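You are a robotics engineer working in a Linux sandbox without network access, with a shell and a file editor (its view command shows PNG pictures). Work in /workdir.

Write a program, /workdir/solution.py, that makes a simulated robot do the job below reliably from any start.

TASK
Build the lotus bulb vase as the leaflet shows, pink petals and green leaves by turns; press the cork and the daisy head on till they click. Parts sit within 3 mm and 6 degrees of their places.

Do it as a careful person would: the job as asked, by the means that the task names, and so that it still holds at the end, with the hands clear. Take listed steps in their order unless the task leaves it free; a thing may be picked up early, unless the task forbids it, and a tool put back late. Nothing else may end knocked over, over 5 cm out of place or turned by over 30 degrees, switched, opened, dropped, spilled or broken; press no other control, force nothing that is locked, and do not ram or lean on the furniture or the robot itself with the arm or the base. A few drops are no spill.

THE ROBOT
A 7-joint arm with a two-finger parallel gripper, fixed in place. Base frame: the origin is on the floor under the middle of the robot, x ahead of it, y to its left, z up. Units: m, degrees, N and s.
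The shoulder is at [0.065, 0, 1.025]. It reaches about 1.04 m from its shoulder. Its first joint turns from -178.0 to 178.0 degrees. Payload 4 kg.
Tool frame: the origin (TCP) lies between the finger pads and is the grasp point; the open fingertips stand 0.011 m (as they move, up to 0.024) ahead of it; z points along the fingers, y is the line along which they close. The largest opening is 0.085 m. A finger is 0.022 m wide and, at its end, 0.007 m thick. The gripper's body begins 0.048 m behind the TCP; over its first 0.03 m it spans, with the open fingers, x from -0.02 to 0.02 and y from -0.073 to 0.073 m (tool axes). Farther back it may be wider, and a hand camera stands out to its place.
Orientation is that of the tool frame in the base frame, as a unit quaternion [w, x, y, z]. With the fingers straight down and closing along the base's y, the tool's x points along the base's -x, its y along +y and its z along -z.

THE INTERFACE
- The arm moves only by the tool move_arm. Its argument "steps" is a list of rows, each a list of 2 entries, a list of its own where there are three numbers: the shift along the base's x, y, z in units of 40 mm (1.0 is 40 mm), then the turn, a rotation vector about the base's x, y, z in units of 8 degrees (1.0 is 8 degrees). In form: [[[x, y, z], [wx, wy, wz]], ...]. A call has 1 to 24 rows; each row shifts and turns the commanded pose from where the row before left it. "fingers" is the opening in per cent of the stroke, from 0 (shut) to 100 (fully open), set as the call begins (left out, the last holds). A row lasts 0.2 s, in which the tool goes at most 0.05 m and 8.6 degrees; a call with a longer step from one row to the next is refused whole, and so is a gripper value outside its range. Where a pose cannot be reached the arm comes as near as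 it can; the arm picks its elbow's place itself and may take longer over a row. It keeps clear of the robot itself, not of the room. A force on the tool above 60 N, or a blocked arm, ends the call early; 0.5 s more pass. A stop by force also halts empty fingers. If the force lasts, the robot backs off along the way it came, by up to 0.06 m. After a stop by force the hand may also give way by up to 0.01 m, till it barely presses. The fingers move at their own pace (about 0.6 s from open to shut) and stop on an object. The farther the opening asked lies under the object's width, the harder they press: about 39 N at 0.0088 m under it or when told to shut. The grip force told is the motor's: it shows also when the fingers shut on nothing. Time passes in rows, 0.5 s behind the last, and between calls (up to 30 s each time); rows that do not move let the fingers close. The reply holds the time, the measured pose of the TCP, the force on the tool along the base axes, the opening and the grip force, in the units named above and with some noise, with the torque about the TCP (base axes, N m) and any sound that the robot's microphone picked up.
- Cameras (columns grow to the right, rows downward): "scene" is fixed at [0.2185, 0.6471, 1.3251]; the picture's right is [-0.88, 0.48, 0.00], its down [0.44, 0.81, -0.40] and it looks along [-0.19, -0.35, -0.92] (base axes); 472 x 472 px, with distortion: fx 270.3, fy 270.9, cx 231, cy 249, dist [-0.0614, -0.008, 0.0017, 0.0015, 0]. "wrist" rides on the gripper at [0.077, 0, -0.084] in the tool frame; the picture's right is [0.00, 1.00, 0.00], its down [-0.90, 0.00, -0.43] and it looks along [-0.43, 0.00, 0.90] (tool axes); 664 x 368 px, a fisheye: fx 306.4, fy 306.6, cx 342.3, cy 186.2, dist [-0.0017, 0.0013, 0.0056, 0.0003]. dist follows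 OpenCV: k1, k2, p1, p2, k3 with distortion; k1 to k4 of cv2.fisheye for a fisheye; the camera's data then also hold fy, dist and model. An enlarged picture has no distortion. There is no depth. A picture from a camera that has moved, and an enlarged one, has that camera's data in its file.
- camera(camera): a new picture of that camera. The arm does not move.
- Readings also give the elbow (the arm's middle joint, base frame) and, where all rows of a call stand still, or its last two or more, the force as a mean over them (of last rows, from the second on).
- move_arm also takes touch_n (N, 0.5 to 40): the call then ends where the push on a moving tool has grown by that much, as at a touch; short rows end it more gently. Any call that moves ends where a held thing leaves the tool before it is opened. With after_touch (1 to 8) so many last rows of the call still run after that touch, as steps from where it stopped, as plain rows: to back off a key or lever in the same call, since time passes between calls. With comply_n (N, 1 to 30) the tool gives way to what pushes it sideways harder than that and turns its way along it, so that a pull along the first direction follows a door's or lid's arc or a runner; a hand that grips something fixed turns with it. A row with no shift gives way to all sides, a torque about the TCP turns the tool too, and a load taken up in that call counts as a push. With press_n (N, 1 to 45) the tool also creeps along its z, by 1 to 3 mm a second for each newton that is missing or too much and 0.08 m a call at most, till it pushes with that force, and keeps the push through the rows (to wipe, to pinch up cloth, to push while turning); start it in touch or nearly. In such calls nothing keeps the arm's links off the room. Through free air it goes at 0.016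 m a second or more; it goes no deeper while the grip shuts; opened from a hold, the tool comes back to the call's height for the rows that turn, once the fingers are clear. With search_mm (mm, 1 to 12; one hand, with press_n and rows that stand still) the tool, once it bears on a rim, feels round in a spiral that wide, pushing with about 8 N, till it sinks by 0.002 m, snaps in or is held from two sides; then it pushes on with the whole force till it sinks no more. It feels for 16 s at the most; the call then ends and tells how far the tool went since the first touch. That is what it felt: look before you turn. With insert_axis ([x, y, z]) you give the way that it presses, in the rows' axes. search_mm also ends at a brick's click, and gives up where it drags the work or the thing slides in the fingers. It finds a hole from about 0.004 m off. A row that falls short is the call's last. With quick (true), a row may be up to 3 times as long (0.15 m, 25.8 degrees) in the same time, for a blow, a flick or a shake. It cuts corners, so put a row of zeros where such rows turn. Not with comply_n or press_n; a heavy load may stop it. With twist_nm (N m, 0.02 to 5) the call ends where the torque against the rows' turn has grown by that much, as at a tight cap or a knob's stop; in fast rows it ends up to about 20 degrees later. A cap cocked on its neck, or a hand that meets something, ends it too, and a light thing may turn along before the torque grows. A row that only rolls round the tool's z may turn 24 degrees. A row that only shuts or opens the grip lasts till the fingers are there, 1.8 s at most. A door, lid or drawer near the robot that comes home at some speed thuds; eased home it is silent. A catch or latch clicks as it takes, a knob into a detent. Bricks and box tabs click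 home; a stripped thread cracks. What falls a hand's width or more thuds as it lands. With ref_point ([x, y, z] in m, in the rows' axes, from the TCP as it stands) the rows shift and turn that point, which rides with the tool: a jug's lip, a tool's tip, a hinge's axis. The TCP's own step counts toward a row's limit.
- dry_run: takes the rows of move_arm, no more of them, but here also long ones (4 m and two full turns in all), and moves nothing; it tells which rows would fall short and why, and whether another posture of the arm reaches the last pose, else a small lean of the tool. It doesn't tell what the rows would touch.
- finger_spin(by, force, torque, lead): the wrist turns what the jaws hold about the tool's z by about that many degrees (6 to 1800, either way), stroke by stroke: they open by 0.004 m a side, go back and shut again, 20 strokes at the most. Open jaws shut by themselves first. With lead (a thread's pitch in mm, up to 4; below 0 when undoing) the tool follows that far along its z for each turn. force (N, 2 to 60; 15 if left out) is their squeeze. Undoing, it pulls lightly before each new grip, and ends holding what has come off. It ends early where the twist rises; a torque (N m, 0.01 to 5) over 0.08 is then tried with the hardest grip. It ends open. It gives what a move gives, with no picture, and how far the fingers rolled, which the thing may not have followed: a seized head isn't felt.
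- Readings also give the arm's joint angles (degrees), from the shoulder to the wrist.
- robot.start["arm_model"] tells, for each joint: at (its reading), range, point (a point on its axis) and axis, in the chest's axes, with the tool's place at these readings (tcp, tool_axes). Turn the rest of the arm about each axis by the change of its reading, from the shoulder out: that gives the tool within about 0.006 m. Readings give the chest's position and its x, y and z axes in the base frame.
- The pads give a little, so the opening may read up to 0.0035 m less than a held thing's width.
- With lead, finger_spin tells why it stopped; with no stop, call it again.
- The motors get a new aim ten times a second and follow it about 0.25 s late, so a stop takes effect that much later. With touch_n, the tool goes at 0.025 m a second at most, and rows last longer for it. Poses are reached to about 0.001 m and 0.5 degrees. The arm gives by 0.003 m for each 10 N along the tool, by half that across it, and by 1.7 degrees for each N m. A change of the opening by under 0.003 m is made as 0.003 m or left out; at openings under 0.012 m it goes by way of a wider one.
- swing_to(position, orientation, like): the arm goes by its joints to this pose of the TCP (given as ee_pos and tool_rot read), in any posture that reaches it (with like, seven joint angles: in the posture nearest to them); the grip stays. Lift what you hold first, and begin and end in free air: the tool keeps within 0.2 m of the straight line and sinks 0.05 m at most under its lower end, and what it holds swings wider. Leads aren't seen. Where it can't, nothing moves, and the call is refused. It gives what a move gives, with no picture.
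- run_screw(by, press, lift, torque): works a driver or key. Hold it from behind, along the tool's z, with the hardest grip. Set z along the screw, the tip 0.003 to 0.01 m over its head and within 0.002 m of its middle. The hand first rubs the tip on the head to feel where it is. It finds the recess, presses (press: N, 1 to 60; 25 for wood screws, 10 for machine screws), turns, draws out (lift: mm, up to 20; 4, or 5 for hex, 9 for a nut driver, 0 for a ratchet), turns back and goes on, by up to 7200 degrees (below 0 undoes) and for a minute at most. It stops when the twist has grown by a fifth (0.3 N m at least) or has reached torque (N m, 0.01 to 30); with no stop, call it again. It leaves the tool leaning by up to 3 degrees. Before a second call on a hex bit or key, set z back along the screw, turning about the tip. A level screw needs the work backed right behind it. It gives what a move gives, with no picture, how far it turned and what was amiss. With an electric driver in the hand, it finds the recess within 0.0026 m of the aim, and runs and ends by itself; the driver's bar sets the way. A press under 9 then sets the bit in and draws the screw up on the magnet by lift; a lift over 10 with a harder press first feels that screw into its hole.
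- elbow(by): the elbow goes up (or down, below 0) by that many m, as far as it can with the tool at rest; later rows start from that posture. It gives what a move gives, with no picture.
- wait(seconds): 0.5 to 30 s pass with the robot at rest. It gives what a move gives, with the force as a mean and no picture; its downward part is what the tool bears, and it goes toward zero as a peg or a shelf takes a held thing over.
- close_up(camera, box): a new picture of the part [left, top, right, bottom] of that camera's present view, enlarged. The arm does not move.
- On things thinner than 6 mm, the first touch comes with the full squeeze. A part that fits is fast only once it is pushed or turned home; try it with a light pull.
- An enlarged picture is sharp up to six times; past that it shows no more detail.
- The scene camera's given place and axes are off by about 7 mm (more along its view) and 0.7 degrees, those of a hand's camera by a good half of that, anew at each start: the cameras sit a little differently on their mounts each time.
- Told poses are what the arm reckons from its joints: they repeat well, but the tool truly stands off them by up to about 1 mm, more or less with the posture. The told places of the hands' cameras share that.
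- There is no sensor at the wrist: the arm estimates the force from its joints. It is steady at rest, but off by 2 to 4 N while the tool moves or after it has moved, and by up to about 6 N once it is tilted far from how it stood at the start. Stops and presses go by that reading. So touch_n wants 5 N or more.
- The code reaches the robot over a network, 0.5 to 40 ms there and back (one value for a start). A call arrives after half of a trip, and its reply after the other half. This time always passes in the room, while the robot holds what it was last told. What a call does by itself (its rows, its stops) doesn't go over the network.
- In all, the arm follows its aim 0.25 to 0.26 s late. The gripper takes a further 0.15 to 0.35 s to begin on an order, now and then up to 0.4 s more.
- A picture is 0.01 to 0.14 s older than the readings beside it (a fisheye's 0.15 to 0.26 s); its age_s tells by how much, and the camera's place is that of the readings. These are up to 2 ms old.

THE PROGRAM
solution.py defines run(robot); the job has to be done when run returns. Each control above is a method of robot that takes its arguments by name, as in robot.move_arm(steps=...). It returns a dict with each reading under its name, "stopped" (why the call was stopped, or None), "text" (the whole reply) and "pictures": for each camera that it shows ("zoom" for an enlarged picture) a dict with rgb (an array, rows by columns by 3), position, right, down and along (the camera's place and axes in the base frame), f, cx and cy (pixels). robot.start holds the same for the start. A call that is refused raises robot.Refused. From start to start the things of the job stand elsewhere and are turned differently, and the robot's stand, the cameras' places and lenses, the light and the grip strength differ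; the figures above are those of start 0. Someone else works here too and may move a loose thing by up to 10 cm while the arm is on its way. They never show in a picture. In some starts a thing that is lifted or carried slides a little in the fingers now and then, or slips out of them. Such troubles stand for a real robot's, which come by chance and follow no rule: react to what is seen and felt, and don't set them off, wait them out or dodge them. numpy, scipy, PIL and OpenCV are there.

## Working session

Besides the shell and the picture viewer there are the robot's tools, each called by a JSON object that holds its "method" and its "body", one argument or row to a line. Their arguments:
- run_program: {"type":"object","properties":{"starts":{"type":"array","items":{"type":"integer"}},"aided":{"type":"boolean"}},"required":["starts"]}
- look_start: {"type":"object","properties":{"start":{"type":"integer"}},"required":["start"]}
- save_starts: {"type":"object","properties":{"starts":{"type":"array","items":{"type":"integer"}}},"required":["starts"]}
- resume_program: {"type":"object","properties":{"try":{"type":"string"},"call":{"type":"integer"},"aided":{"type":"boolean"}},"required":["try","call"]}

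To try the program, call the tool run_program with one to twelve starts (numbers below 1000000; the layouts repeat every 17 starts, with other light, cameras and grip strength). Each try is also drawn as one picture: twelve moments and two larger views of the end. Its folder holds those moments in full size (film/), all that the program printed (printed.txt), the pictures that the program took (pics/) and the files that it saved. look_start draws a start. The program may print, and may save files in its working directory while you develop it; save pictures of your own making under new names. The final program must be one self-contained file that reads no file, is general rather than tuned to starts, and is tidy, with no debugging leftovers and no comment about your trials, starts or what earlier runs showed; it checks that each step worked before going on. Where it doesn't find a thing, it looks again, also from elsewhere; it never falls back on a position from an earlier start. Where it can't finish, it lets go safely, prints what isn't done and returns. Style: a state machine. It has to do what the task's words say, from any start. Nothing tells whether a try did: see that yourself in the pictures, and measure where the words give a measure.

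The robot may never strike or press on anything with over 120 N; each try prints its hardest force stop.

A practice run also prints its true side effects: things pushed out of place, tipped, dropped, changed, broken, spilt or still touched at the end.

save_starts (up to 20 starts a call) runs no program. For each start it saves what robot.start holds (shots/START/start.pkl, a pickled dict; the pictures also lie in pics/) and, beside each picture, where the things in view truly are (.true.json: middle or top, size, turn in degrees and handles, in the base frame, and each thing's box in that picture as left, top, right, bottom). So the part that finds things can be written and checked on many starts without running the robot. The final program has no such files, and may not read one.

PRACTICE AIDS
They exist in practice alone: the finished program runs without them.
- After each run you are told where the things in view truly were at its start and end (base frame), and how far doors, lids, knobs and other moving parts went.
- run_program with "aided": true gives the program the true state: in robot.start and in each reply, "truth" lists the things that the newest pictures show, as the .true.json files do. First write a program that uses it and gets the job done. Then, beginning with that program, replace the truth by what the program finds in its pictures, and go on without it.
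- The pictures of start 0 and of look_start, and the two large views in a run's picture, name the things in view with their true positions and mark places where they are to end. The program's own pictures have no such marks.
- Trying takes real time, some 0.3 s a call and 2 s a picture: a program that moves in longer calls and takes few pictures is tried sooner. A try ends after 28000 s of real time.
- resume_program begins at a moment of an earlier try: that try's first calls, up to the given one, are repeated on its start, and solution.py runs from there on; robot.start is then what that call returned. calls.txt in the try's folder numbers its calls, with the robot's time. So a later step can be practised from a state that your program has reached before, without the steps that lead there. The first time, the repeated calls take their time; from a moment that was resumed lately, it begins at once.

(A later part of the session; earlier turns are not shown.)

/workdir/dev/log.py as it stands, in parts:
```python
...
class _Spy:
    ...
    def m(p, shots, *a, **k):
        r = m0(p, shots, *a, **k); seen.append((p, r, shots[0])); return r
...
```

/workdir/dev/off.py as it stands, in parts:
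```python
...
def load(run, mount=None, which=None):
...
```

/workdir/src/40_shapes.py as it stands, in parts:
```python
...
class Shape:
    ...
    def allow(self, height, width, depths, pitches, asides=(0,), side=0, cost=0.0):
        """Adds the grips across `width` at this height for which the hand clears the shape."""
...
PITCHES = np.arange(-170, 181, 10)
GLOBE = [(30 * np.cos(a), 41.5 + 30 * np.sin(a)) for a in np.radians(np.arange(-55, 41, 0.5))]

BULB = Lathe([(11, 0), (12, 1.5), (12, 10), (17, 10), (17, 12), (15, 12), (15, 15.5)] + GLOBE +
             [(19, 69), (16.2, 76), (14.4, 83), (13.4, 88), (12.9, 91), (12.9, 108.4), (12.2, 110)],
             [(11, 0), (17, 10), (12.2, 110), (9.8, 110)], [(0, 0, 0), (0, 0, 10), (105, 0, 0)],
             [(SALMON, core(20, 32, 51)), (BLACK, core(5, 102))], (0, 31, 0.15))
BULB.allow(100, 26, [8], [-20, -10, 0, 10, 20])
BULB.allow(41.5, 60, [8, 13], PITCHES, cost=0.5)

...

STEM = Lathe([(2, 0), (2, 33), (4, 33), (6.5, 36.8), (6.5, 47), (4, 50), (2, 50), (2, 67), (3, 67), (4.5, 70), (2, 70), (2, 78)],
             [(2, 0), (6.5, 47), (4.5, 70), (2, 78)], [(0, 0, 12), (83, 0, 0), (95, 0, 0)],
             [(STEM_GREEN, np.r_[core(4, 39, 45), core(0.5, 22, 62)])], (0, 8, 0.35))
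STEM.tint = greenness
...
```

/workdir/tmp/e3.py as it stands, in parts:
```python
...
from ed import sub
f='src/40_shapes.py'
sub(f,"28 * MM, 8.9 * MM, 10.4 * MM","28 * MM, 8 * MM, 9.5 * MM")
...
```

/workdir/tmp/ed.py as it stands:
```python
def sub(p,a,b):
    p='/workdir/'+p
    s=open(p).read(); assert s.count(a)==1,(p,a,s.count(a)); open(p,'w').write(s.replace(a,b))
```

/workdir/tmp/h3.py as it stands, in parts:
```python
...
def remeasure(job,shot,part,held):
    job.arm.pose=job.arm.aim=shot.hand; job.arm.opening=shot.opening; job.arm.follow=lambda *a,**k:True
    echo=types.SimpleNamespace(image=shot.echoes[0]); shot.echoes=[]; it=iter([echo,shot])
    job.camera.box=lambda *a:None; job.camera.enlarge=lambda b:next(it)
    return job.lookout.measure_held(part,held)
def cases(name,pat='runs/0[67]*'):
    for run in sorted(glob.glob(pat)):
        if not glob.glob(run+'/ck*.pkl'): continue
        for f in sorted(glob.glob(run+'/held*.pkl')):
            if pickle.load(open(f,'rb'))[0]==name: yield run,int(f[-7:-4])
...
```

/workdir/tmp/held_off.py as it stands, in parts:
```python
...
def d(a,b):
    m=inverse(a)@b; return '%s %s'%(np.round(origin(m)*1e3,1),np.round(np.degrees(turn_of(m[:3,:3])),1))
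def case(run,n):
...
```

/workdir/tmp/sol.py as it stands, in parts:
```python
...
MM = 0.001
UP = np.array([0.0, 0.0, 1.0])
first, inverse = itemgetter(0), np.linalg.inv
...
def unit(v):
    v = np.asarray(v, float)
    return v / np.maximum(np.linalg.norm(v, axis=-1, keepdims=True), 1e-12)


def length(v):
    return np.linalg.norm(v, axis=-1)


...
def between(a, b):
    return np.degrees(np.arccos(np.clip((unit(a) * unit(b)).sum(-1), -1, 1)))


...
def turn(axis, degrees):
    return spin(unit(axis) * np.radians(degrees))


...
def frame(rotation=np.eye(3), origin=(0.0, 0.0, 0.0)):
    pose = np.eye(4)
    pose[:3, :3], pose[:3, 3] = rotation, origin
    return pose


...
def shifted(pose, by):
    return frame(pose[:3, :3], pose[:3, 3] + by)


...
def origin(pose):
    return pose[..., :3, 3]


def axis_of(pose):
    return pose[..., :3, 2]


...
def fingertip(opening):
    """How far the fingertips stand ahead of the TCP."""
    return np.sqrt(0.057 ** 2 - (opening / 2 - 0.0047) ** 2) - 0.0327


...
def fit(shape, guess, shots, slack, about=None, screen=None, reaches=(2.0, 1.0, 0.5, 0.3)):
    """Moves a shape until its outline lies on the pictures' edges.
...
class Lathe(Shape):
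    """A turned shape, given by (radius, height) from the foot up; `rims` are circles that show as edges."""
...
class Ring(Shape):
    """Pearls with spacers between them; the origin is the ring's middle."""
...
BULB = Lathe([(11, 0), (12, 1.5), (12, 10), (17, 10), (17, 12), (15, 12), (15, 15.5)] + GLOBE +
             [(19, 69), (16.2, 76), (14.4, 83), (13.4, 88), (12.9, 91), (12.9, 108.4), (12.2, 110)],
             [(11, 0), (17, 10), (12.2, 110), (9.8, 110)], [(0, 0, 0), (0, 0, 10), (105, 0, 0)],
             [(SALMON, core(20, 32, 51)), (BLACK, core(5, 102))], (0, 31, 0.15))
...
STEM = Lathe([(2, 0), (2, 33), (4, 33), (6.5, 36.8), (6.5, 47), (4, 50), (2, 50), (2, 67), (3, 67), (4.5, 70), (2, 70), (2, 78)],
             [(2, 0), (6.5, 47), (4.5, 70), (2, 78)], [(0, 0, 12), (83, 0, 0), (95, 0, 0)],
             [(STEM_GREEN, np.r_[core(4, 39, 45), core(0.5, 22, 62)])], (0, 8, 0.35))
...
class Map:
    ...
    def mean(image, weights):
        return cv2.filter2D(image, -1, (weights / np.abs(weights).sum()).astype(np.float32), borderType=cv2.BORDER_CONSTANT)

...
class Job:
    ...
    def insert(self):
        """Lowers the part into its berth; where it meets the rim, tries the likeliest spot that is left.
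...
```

View /workdir/tmp/m.png

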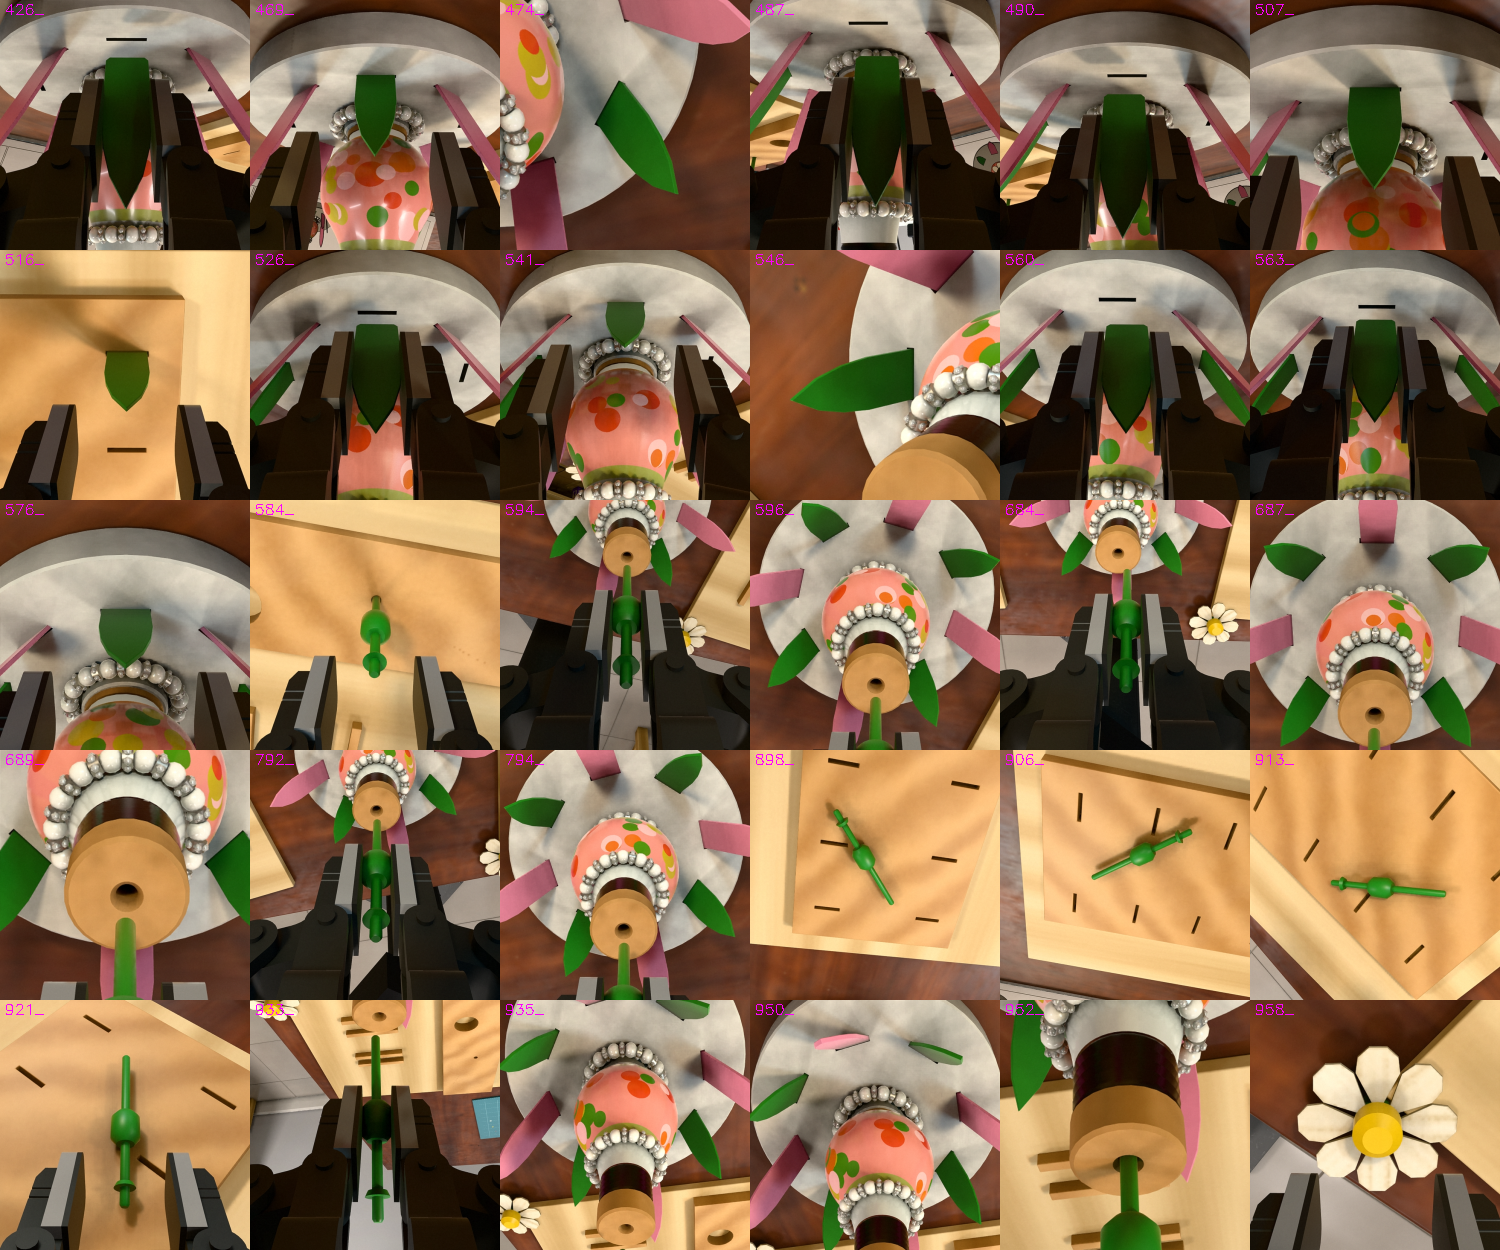

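```bash
cd /workdir && cat > tmp/cal.py <<'EOF'
import sys; sys.path.insert(0,'/workdir/tmp')
from h3 import *
name=sys.argv[1]
C=[]
for run,n in list(cases(name,'runs/07[02]*'))[:14]:
    job,shot,part,held,res=case(run,n); C.append((shot,shot.hand@res))
if name=='stem':
    P=dict(a=1.6,b=.8,r=2,z1=33,r1=4,z2=36.8,R=6.5,z3=47,r3=4,z4=50,z5=67,r5=3,rc=4.5,z6=70,c=77.2,d=1.6)
    def make(a,b,r,z1,r1,z2,R,z3,r3,z4,z5,r5,rc,z6,c,d):
        s=Lathe([(a,0),(r,b),(r,z1),(r1,z1),(R,z2),(R,z3),(r3,z4),(r,z4),(r,z5),(r5,z5),(rc,z6),(r,z6),(r,c),(d,78)],[(a,0),(R,z3),(rc,z6),(d,78)],STEM.rests,STEM.marks,STEM.patch); s.tint=greenness; return s
    old=STEM
else:
    P=dict(G=30,zc=41.5,r1=19,r2=16.2,r3=14.4,r4=13.4,r5=12.9,rt=12.2,ri=9.8,rf=17,zf=10,rp=12,rn=15)
    def make(G,zc,r1,r2,r3,r4,r5,rt,ri,rf,zf,rp,rn):
        g=[(G*np.cos(a),zc+G*np.sin(a)) for a in np.radians(np.arange(-55,41,.5))]
        return Lathe([(rp-1,0),(rp,1.5),(rp,zf),(rf,zf),(rf,12),(rn,12),(rn,15.5)]+g+[(r1,69),(r2,76),(r3,83),(r4,88),(r5,91),(r5,108.4),(rt,110)],[(rp-1,0),(rf,zf),(rt,110),(ri,110)],BULB.rests,BULB.marks,BULB.patch)
    old=BULB
def ev(s): return np.mean([fit(s,p,[q],(2,.4,2,1,3,3),q.hand,None,(.7,.3))[1] for q,p in C])
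best=ev(make(**P)); print('old',ev(old),'start',best,flush=True); t=time.time()
for step in (.5,.25,.25):
    for k in P:
        for sg in (1,-1):
            moved=False
            while time.time()-t<520:
                Q=dict(P); Q[k]=round(P[k]+sg*step,2)
                try: v=ev(make(**Q))
                except Exception: v=0
                if v>best+.002: P,best,moved=Q,v,True
                else: break
            if moved: break
    print(step,round(best,3),P,flush=True)
EOF
(timeout 570 python3 tmp/cal.py stem > tmp/so0.txt 2>&1 & timeout 570 python3 tmp/cal.py bulb > tmp/so1.txt 2>&1; wait); cat tmp/so0.txt tmp/so1.txt
```

```text
old 0.743560711941905 start 0.7713513484174539
0.5 0.778 {'a': 1.6, 'b': 1.3, 'r': 2, 'z1': 33, 'r1': 4, 'z2': 36.8, 'R': 6.5, 'z3': 47, 'r3': 4, 'z4': 50, 'z5': 67, 'r5': 3, 'rc': 4.5, 'z6': 70, 'c': 77.2, 'd': 1.6}
0.25 0.833 {'a': 1.6, 'b': 1.05, 'r': 2, 'z1': 33, 'r1': 4, 'z2': 37.05, 'R': 6.5, 'z3': 46.75, 'r3': 4, 'z4': 50, 'z5': 67.25, 'r5': 3, 'rc': 4.5, 'z6': 70, 'c': 77.2, 'd': 1.35}
0.25 0.833 {'a': 1.6, 'b': 1.05, 'r': 2, 'z1': 33, 'r1': 4, 'z2': 37.05, 'R': 6.5, 'z3': 46.75, 'r3': 4, 'z4': 50, 'z5': 67.25, 'r5': 3, 'rc': 4.5, 'z6': 70, 'c': 77.2, 'd': 1.35}
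old 0.6127038154770924 start 0.6127038154770924
0.5 0.747 {'G': 30, 'zc': 42.0, 'r1': 19, 'r2': 16.2, 'r3': 14.4, 'r4': 13.4, 'r5': 12.9, 'rt': 12.2, 'ri': 10.3, 'rf': 17, 'zf': 10, 'rp': 12, 'rn': 14.5}
0.25 0.747 {'G': 30, 'zc': 42.0, 'r1': 19, 'r2': 16.2, 'r3': 14.4, 'r4': 13.4, 'r5': 12.9, 'rt': 12.2, 'ri': 10.3, 'rf': 17, 'zf': 10, 'rp': 12, 'rn': 14.5}
0.25 0.747 {'G': 30, 'zc': 42.0, 'r1': 19, 'r2': 16.2, 'r3': 14.4, 'r4': 13.4, 'r5': 12.9, 'rt': 12.2, 'ri': 10.3, 'rf': 17, 'zf': 10, 'rp': 12, 'rn': 14.5}
```

View /workdir/runs/073_start172/pics/921_zoom.png

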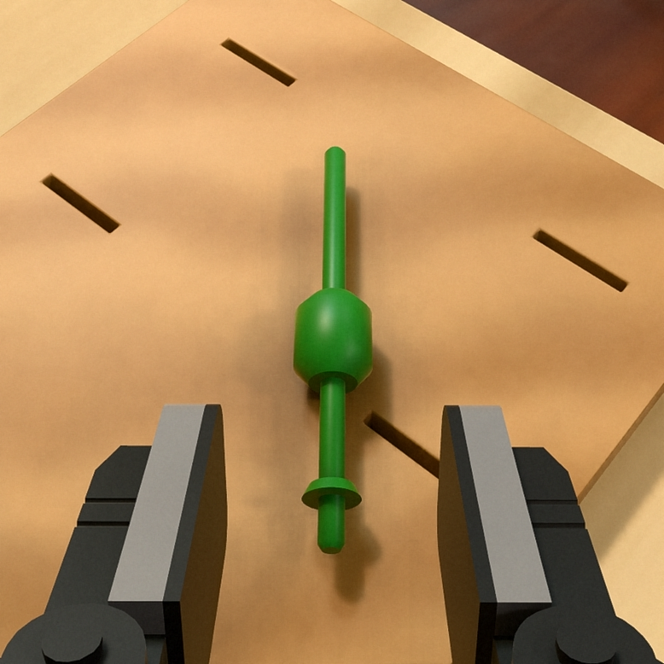

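```bash
cd /workdir && cat > tmp/e4.py <<'EOF'
import sys; sys.path.insert(0,'tmp')
from ed import sub
f='src/40_shapes.py'
sub(f,'''STEM = Lathe([(2, 0), (2, 33), (4, 33), (6.5, 36.8), (6.5, 47), (4, 50), (2, 50), (2, 67), (3, 67), (4.5, 70), (2, 70), (2, 78)],
             [(2, 0), (6.5, 47), (4.5, 70), (2, 78)], [(0, 0, 12), (83, 0, 0), (95, 0, 0)],
''','''STEM = Lathe([(1.6, 0), (2, 1), (2, 33), (4, 33), (6.5, 37), (6.5, 46.8), (4, 50), (2, 50), (2, 67.2), (3, 67.2), (4.5, 70), (2, 70),
              (2, 77.2), (1.35, 78)], [(1.6, 0), (6.5, 46.8), (4.5, 70), (1.35, 78)], [(0, 0, 12), (83, 0, 0), (95, 0, 0)],
''')
sub(f,"41.5 + 30 * np.sin(a)","42 + 30 * np.sin(a)")
sub(f,"(15, 12), (15, 15.5)]","(14.5, 12), (14.5, 15.5)]")
sub(f,"(9.8, 110)]","(10.3, 110)]")
sub(f,"BULB.allow(41.5, 60","BULB.allow(42, 60")
EOF
python3 tmp/e4.py
cat > tmp/slide.py <<'EOF'
import sys; sys.path.insert(0,'/workdir/tmp')
from h3 import *
N=int(sys.argv[1])
for name in sys.argv[2:]:
    cs=list(cases(name,'runs/070*')); cs=cs[::max(1,len(cs)//N)][:N]
    for run,n in cs:
        job,shot,part,held,res=case(run,n); echo=shot.echoes[0]; hand=shot.hand
        m0=remeasure(job,shot,part,held); true=inverse(hand)@m0.pose; out=[]; t=time.time()
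        g=-hand[2,:3]*[1,0,1]; g=unit(g); piv=frame(origin=(fingertip(shot.opening)-5*MM)*UP)
        for s,ang in ((2.5,0),(5,0),(8,0),(3,6),(3,-6)):
            slide=shifted(piv@frame(turn([0,1,0],ang))@inverse(piv),s*MM*g)
            shot.echoes=[echo]; m=remeasure(job,shot,part,inverse(slide)@true); e=origin(inverse(m0.pose)@m.pose)*1e3
            out.append('%.1f/%4.1f%s'%(length(e[:2]),e[2],'' if m.score>.55 else '!'))
        print(name,run[14:],n,'%.2f/%.2f'%m0[:2],'view %.0f'%between(shot.eye-origin(m0.pose),axis_of(m0.pose)),' '.join(out),'%.0fs'%(time.time()-t),flush=True)
EOF
(timeout 570 python3 tmp/slide.py 5 stem cork daisy bulb > tmp/so0.txt 2>&1 & timeout 570 python3 tmp/slide.py 5 petal leaf "small ring" "large ring" > tmp/so1.txt 2>&1; wait); cat tmp/so0.txt tmp/so1.txt
```

```text
stem 134 101 0.74/0.90 view 43 0.0/-0.0 0.0/-0.0 0.1/-0.0 0.0/-0.0 0.1/-0.1 3s
stem 136 121 0.77/0.66 view 28 0.3/ 0.5 0.2/ 0.4 0.6/ 1.2 2.3/ 2.0 0.1/ 0.1 9s
stem 138 104 0.87/0.91 view 29 0.2/ 0.6 0.2/ 0.5 0.2/ 0.4 0.3/ 0.6 0.2/ 0.3 2s
stem 140 101 0.80/0.91 view 28 0.1/ 0.3 0.1/ 0.3 1.3/ 2.6 0.1/ 0.3 0.1/ 0.1 2s
stem 142 101 0.72/0.84 view 28 0.0/ 0.1 0.0/-0.1 0.1/-0.2 0.0/ 0.1 0.2/-0.4 8s
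cork 134 39 0.71/0.90 view 32 0.2/ 0.3 0.2/ 0.3 0.2/ 0.3 0.2/ 0.3 0.2/ 0.2 8s
cork 136 38 0.61/0.76 view 51 1.2/-0.7 1.2/-0.8 1.2/-0.7 1.2/-0.7 1.3/-0.8 8s
cork 137 45 0.67/0.92 view 70 0.6/-0.1 0.5/-0.1 0.5/-0.1 0.5/-0.1 0.6/-0.1 10s
cork 139 38 0.86/0.98 view 32 0.1/ 0.2 0.2/ 0.3 0.2/ 0.3 0.2/ 0.3 0.1/ 0.2 1s
cork 141 38 0.78/0.96 view 32 0.1/ 0.1 0.1/ 0.2 0.1/ 0.2 0.0/-0.0 0.1/ 0.1 1s
daisy 134 118 0.62/0.94 view 32 0.1/ 0.2 0.1/ 0.2 0.1/ 0.2 0.1/ 0.2 0.1/ 0.2 22s
daisy 136 131 0.63/0.95 view 39 0.0/ 0.0 0.0/ 0.0 0.0/ 0.0 0.0/ 0.0 0.0/ 0.0 25s
daisy 138 114 0.83/0.93 view 34 0.2/ 0.3 0.2/ 0.3 0.2/ 0.3 0.2/ 0.3 0.2/ 0.3 2s
daisy 140 111 0.84/0.89 view 23 0.2/ 0.4 0.2/ 0.5 0.2/ 0.4 0.2/ 0.4 0.2/ 0.4 1s
daisy 142 114 0.72/0.92 view 34 0.4/-0.5 0.4/-0.5 0.4/-0.5 0.4/-0.5 0.4/-0.5 2s
bulb 134 25 0.83/0.72 view 26 0.2/-0.5 0.1/-0.4 0.2/-0.5 0.2/-0.5 0.2/-0.5 28s
bulb 135 27 0.68/0.86 view 62 1.5/ 1.0 0.1/ 0.0 0.1/-0.0 0.2/-0.1 0.2/-0.1 13s
bulb 137 24 0.80/0.59 view 22 0.1/-0.5 0.2/-0.5 0.2/-0.5 0.1/-0.5 0.1/-0.5 15s
bulb 138 27 0.60/0.80 view 62 0.2/-0.1 0.2/-0.1 0.2/-0.1 0.4/-0.1 0.2/-0.1 15s
bulb 140 24 0.85/0.60 view 21 0.9/-0.8 0.4/-0.6 0.6/-0.7 0.8/-0.8 0.8/-0.8 14s
petal 134 46 0.82/0.92 view 31 0.4/ 0.7 0.4/ 0.6 0.6/ 1.0 0.4/ 0.6 0.5/ 0.8 1s
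petal 136 45 0.75/0.82 view 28 0.3/ 0.6 0.2/-0.3 0.6/ 1.2 0.2/ 0.4 0.3/-0.5 4s
petal 138 48 0.77/0.80 view 29 0.4/-0.8 0.3/-0.6 0.6/-1.0 0.2/-0.4 0.4/-0.7 2s
petal 140 45 0.79/0.81 view 26 0.1/-0.3 0.5/ 0.9 0.1/-0.2 0.1/-0.3 0.8/-1.7 7s
petal 142 45 0.73/0.75 view 28 0.0/ 0.1 0.2/-0.3 0.3/ 0.5 0.0/-0.0 0.3/-0.5 2s
leaf 134 74 0.86/0.77 view 37 0.2/-0.2 0.4/-0.5 0.1/ 0.2 0.2/-0.2 0.1/-0.2 1s
leaf 136 73 1.03/0.73 view 22 0.7/ 2.3 0.4/ 1.4 0.4/ 1.5 1.1/ 3.2 0.5/ 1.7 2s
leaf 137 101 0.79/0.84 view 35 0.0/ 0.1 0.3/-0.4 0.3/ 0.4 0.1/ 0.1 0.1/ 0.1 1s
leaf 139 101 1.06/0.92 view 29 0.4/ 0.7 0.9/ 1.6 0.8/ 1.5 1.0/ 1.8 0.5/ 0.9 1s
leaf 141 87 1.03/0.87 view 29 0.4/ 0.6 0.8/ 1.4 0.9/ 1.7 1.0/ 1.9 0.7/-1.3 0s
small ring 134 31 0.65/0.63 view 36 1.7/ 2.5 1.5/ 2.2 0.6/ 0.7 1.2/ 1.7 1.3/ 2.0 8s
small ring 136 30 0.70/0.96 view 38 0.1/ 0.2 0.0/ 0.0 0.2/ 0.3 0.1/ 0.2 0.2/ 0.2 8s
small ring 138 33 0.71/0.70 view 39 1.8/ 2.5 1.5/ 1.9 1.3/ 1.6 0.9/ 1.4 0.9/ 1.2 8s
small ring 140 30 0.68/0.70 view 36 1.8/ 2.5 0.9/ 1.3 1.1/ 1.6 1.1/ 1.5 1.0/ 1.4 10s
small ring 142 30 0.71/0.74 view 38 0.5/ 0.6 0.4/ 0.6 1.1/ 1.4 0.8/ 1.1 0.6/ 0.8 11s
large ring 134 18 0.70/0.81 view 36 1.6/ 2.5 0.7/ 1.2 0.8/ 1.2 0.6/ 0.9 0.8/ 1.2 13s
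large ring 136 18 0.66/0.90 view 37 0.7/ 1.0 0.7/ 1.0 0.7/ 1.0 0.6/ 0.9 0.8/ 1.1 12s
large ring 138 18 0.68/0.78 view 38 0.7/ 1.0 0.7/ 0.9 0.8/ 1.1 0.6/ 0.8 0.8/ 1.1 12s
large ring 140 18 0.69/0.81 view 36 1.6/ 2.5 0.7/ 1.0 0.7/ 1.1 0.6/ 0.9 0.7/ 1.1 17s
large ring 142 18 0.65/0.78 view 38 1.7/ 2.5 0.9/ 1.4 1.0/ 1.5 0.9/ 1.3 1.0/ 1.5 18s
```

```bash
cd /workdir && cat > tmp/cal2.py <<'EOF'
import sys; sys.path.insert(0,'/workdir/tmp')
from h3 import *
for name,r0,p0,cnt in (('small ring',18.5,3.0,14),('large ring',23.5,3.8,15)):
    C=[]
    for run,n in list(cases(name,'runs/07[02]*'))[:14]:
        job,shot,part,held,res=case(run,n); C.append((shot,shot.hand@res))
    R=[]
    for dr,dp in product((-.2,0,.2,.4),(-.2,0,.2)):
        s=Ring(r0+dr,p0+dp,cnt); F=[fit(s,p,[q],(2,.4,.1,1,3,3),q.hand,None,(1,.5,.3)) for q,p in C]
        R.append((np.mean([f[1] for f in F]).round(3),round(r0+dr,1),round(p0+dp,1)))
    print(name,[(float(a),b,c) for a,b,c in sorted(R)[::-1]])
EOF
python3 tmp/cal2.py; python3 -c "
import json,glob
print({(t['name'],tuple(t['size'])) for f in glob.glob('/workdir/shots/*/pics/*scene.true.json')[:9] for t in (lambda d: d if isinstance(d,list) else d.get('things',[]))(json.load(open(f))) if 'ring' in t['name']})"
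```

```text
small ring [(0.942, 18.7, 3.2), (0.865, 18.5, 3.2), (0.859, 18.9, 3.2), (0.786, 18.5, 3.0), (0.744, 18.3, 3.2), (0.742, 18.7, 3.0), (0.713, 18.9, 3.0), (0.708, 18.9, 2.8), (0.708, 18.3, 2.8), (0.7, 18.5, 2.8), (0.689, 18.7, 2.8), (0.676, 18.3, 3.0)]
large ring [(0.868, 23.7, 3.8), (0.821, 23.5, 3.8), (0.812, 23.9, 3.8), (0.741, 23.7, 3.6), (0.739, 23.5, 3.6), (0.709, 23.3, 3.6), (0.703, 23.3, 3.8), (0.69, 23.9, 3.6), (0.642, 23.7, 4.0), (0.577, 23.5, 4.0), (0.575, 23.9, 4.0), (0.513, 23.3, 4.0)]
{('large pearl ring', (0.055, 0.052, 0.008)), ('small pearl ring', (0.044, 0.042, 0.006))}
```

```bash
cd /workdir && ls src && wc -l src/*.py && diff -r tmp/src_073 src | head -300
```

```text
10_geometry.py
20_arm.py
30_camera.py
40_shapes.py
50_scene.py
55_finder.py
60_planner.py
65_lookout.py
70_job.py
   161 src/10_geometry.py
   166 src/20_arm.py
   217 src/30_camera.py
   353 src/40_shapes.py
   156 src/50_scene.py
   272 src/55_finder.py
   283 src/60_planner.py
   259 src/65_lookout.py
   503 src/70_job.py
  2370 total
diff -r tmp/src_073/40_shapes.py src/40_shapes.py
159c159
<     RADIUS, UNDERSIDE, TOP = 28 * MM, 8.9 * MM, 10.4 * MM
---
>     RADIUS, UNDERSIDE, TOP = 28 * MM, 8 * MM, 9.5 * MM
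163c163
<         super().__init__([(7, 0), (7, 10.4), (8.5, 10.4), (8.5, 18.5), (5, 22)], [(7, 0), (8.5, 18.5), (5, 22)],
---
>         super().__init__([(7, 0), (7, 9.5), (8.5, 9.5), (8.5, 18.5), (5, 22)], [(7, 0), (8.5, 18.5), (5, 22)],
165c165
<                          [(WHITE, MM * (21 * heading(np.arange(0, 360, 45)) + 10 * UP)), (YELLOW, core(4, 20))], (14, 26, 0.3))
---
>                          [(WHITE, MM * (21 * heading(np.arange(0, 360, 45)) + 9 * UP)), (YELLOW, core(4, 20))], (14, 26, 0.3))
177a178
>         """The edge of the petals' near face, and that of the far face where their sides show."""
179c180,183
<         return super().pieces(eye) + [(points + UP * (self.TOP if eye[2] > self.TOP else self.UNDERSIDE), tangents, outwards)]
---
>         near, far = (self.TOP, self.UNDERSIDE) if eye[2] > self.TOP else (self.UNDERSIDE, self.TOP)
>         facing = (unit(eye - points) * outwards).sum(1) > 0.15
>         return super().pieces(eye) + [(points + near * UP, tangents, outwards),
>                                       [column[facing] for column in (points + far * UP, tangents, outwards)]]
182c186,187
<         share = (0.5 * (self.UNDERSIDE + self.TOP) - points[:, 2]) / (eye[2] - points[:, 2])
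---
>         rise = 0.5 * (self.UNDERSIDE + self.TOP) - points[:, 2]
>         share = rise / (eye[2] - points[:, 2])
184c189
<         return super().hides(points, eye) | (share > 0) & (length(crossing[:, :2]) < self.RADIUS)
---
>         return super().hides(points, eye) | (share > 0) & (np.abs(rise) > MM) & (length(crossing[:, :2]) < self.RADIUS)
308c313
< GLOBE = [(30 * np.cos(a), 41.5 + 30 * np.sin(a)) for a in np.radians(np.arange(-55, 41, 0.5))]
---
> GLOBE = [(30 * np.cos(a), 42 + 30 * np.sin(a)) for a in np.radians(np.arange(-55, 41, 0.5))]
310c315
< BULB = Lathe([(11, 0), (12, 1.5), (12, 10), (17, 10), (17, 12), (15, 12), (15, 15.5)] + GLOBE +
---
> BULB = Lathe([(11, 0), (12, 1.5), (12, 10), (17, 10), (17, 12), (14.5, 12), (14.5, 15.5)] + GLOBE +
312c317
<              [(11, 0), (17, 10), (12.2, 110), (9.8, 110)], [(0, 0, 0), (0, 0, 10), (105, 0, 0)],
---
>              [(11, 0), (17, 10), (12.2, 110), (10.3, 110)], [(0, 0, 0), (0, 0, 10), (105, 0, 0)],
315c320
< BULB.allow(41.5, 60, [8, 13], PITCHES, cost=0.5)
---
> BULB.allow(42, 60, [8, 13], PITCHES, cost=0.5)
323,324c328,329
< STEM = Lathe([(2, 0), (2, 33), (4, 33), (6.5, 36.8), (6.5, 47), (4, 50), (2, 50), (2, 67), (3, 67), (4.5, 70), (2, 70), (2, 78)],
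<              [(2, 0), (6.5, 47), (4.5, 70), (2, 78)], [(0, 0, 12), (83, 0, 0), (95, 0, 0)],
---
> STEM = Lathe([(1.6, 0), (2, 1), (2, 33), (4, 33), (6.5, 37), (6.5, 46.8), (4, 50), (2, 50), (2, 67.2), (3, 67.2), (4.5, 70), (2, 70),
>               (2, 77.2), (1.35, 78)], [(1.6, 0), (6.5, 46.8), (4.5, 70), (1.35, 78)], [(0, 0, 12), (83, 0, 0), (95, 0, 0)],
diff -r tmp/src_073/65_lookout.py src/65_lookout.py
200a201,215
>     def measure_aside(self, part, height, base):
>         """How far a part at a known height stands aside from a lower one.
> 
>         Both are fitted to the same pictures, so that the error in the camera's place drops out.
>         """
>         guess, eyes, pairs = shifted(part.pose, (height - part.pose[2, 3]) * UP), [], []
>         for _ in range(2):
>             with suppress(Setback):
>                 shot = self.view([part.shape.middle(guess), base.shape.middle(base.pose)], 0.06, 0.25, 42, eyes, (part, base))
>                 eyes.append(shot.eye)
>                 upper = self.match(part, [shot], [guess], (2, 2, 0.05, 2, 2, 3))
>                 lower = self.match(base, [shot], [base.pose], (2, 2, 0.05, 0.1, 0.1, 0.1))
>                 pairs += [(upper.pose, lower.pose)] * (min(upper.score, lower.score) > self.PRESENT)
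>         return np.mean([part.shape.middle(upper) - origin(lower) for upper, lower in pairs or [(guess, base.pose)]], 0) * [1, 1, 0]
> 
diff -r tmp/src_073/70_job.py src/70_job.py
41c41
<         self.part = self.plan = self.held = self.shoved = None
---
>         self.part = self.plan = self.held = self.shoved = self.sag = None
75,79d74
<     def sag(self):
<         """How far the daisy's boss stands aside from the cork's axis."""
<         stem = self.nearest_seat(self.part.pose).base
<         return (self.part.shape.middle(self.part.pose) - origin(self.seated[stem].pose)) * [1, 1, 0]
< 
365,367c360,365
<         if self.part.shape is DAISY and length(self.sag()) > 2 * MM and self.centrings < 3:
<             return self.centre
<         self.seated[self.part] = self.nearest_seat(self.part.pose)
---
>         berth = self.nearest_seat(self.part.pose)
>         if self.part.shape is DAISY and self.centrings < 5:
>             self.sag = self.lookout.measure_aside(self.part, berth.pose[2, 3], self.seated[berth.base].base)
>             if length(self.sag) > 1.6 * MM:
>                 return self.centre
>         self.seated[self.part] = berth
373c371
<         arm, planner, grip, sag = self.arm, self.planner, DAISY.grips[0], self.sag()
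---
>         arm, planner, grip, sag = self.arm, self.planner, DAISY.grips[0], self.sag
```

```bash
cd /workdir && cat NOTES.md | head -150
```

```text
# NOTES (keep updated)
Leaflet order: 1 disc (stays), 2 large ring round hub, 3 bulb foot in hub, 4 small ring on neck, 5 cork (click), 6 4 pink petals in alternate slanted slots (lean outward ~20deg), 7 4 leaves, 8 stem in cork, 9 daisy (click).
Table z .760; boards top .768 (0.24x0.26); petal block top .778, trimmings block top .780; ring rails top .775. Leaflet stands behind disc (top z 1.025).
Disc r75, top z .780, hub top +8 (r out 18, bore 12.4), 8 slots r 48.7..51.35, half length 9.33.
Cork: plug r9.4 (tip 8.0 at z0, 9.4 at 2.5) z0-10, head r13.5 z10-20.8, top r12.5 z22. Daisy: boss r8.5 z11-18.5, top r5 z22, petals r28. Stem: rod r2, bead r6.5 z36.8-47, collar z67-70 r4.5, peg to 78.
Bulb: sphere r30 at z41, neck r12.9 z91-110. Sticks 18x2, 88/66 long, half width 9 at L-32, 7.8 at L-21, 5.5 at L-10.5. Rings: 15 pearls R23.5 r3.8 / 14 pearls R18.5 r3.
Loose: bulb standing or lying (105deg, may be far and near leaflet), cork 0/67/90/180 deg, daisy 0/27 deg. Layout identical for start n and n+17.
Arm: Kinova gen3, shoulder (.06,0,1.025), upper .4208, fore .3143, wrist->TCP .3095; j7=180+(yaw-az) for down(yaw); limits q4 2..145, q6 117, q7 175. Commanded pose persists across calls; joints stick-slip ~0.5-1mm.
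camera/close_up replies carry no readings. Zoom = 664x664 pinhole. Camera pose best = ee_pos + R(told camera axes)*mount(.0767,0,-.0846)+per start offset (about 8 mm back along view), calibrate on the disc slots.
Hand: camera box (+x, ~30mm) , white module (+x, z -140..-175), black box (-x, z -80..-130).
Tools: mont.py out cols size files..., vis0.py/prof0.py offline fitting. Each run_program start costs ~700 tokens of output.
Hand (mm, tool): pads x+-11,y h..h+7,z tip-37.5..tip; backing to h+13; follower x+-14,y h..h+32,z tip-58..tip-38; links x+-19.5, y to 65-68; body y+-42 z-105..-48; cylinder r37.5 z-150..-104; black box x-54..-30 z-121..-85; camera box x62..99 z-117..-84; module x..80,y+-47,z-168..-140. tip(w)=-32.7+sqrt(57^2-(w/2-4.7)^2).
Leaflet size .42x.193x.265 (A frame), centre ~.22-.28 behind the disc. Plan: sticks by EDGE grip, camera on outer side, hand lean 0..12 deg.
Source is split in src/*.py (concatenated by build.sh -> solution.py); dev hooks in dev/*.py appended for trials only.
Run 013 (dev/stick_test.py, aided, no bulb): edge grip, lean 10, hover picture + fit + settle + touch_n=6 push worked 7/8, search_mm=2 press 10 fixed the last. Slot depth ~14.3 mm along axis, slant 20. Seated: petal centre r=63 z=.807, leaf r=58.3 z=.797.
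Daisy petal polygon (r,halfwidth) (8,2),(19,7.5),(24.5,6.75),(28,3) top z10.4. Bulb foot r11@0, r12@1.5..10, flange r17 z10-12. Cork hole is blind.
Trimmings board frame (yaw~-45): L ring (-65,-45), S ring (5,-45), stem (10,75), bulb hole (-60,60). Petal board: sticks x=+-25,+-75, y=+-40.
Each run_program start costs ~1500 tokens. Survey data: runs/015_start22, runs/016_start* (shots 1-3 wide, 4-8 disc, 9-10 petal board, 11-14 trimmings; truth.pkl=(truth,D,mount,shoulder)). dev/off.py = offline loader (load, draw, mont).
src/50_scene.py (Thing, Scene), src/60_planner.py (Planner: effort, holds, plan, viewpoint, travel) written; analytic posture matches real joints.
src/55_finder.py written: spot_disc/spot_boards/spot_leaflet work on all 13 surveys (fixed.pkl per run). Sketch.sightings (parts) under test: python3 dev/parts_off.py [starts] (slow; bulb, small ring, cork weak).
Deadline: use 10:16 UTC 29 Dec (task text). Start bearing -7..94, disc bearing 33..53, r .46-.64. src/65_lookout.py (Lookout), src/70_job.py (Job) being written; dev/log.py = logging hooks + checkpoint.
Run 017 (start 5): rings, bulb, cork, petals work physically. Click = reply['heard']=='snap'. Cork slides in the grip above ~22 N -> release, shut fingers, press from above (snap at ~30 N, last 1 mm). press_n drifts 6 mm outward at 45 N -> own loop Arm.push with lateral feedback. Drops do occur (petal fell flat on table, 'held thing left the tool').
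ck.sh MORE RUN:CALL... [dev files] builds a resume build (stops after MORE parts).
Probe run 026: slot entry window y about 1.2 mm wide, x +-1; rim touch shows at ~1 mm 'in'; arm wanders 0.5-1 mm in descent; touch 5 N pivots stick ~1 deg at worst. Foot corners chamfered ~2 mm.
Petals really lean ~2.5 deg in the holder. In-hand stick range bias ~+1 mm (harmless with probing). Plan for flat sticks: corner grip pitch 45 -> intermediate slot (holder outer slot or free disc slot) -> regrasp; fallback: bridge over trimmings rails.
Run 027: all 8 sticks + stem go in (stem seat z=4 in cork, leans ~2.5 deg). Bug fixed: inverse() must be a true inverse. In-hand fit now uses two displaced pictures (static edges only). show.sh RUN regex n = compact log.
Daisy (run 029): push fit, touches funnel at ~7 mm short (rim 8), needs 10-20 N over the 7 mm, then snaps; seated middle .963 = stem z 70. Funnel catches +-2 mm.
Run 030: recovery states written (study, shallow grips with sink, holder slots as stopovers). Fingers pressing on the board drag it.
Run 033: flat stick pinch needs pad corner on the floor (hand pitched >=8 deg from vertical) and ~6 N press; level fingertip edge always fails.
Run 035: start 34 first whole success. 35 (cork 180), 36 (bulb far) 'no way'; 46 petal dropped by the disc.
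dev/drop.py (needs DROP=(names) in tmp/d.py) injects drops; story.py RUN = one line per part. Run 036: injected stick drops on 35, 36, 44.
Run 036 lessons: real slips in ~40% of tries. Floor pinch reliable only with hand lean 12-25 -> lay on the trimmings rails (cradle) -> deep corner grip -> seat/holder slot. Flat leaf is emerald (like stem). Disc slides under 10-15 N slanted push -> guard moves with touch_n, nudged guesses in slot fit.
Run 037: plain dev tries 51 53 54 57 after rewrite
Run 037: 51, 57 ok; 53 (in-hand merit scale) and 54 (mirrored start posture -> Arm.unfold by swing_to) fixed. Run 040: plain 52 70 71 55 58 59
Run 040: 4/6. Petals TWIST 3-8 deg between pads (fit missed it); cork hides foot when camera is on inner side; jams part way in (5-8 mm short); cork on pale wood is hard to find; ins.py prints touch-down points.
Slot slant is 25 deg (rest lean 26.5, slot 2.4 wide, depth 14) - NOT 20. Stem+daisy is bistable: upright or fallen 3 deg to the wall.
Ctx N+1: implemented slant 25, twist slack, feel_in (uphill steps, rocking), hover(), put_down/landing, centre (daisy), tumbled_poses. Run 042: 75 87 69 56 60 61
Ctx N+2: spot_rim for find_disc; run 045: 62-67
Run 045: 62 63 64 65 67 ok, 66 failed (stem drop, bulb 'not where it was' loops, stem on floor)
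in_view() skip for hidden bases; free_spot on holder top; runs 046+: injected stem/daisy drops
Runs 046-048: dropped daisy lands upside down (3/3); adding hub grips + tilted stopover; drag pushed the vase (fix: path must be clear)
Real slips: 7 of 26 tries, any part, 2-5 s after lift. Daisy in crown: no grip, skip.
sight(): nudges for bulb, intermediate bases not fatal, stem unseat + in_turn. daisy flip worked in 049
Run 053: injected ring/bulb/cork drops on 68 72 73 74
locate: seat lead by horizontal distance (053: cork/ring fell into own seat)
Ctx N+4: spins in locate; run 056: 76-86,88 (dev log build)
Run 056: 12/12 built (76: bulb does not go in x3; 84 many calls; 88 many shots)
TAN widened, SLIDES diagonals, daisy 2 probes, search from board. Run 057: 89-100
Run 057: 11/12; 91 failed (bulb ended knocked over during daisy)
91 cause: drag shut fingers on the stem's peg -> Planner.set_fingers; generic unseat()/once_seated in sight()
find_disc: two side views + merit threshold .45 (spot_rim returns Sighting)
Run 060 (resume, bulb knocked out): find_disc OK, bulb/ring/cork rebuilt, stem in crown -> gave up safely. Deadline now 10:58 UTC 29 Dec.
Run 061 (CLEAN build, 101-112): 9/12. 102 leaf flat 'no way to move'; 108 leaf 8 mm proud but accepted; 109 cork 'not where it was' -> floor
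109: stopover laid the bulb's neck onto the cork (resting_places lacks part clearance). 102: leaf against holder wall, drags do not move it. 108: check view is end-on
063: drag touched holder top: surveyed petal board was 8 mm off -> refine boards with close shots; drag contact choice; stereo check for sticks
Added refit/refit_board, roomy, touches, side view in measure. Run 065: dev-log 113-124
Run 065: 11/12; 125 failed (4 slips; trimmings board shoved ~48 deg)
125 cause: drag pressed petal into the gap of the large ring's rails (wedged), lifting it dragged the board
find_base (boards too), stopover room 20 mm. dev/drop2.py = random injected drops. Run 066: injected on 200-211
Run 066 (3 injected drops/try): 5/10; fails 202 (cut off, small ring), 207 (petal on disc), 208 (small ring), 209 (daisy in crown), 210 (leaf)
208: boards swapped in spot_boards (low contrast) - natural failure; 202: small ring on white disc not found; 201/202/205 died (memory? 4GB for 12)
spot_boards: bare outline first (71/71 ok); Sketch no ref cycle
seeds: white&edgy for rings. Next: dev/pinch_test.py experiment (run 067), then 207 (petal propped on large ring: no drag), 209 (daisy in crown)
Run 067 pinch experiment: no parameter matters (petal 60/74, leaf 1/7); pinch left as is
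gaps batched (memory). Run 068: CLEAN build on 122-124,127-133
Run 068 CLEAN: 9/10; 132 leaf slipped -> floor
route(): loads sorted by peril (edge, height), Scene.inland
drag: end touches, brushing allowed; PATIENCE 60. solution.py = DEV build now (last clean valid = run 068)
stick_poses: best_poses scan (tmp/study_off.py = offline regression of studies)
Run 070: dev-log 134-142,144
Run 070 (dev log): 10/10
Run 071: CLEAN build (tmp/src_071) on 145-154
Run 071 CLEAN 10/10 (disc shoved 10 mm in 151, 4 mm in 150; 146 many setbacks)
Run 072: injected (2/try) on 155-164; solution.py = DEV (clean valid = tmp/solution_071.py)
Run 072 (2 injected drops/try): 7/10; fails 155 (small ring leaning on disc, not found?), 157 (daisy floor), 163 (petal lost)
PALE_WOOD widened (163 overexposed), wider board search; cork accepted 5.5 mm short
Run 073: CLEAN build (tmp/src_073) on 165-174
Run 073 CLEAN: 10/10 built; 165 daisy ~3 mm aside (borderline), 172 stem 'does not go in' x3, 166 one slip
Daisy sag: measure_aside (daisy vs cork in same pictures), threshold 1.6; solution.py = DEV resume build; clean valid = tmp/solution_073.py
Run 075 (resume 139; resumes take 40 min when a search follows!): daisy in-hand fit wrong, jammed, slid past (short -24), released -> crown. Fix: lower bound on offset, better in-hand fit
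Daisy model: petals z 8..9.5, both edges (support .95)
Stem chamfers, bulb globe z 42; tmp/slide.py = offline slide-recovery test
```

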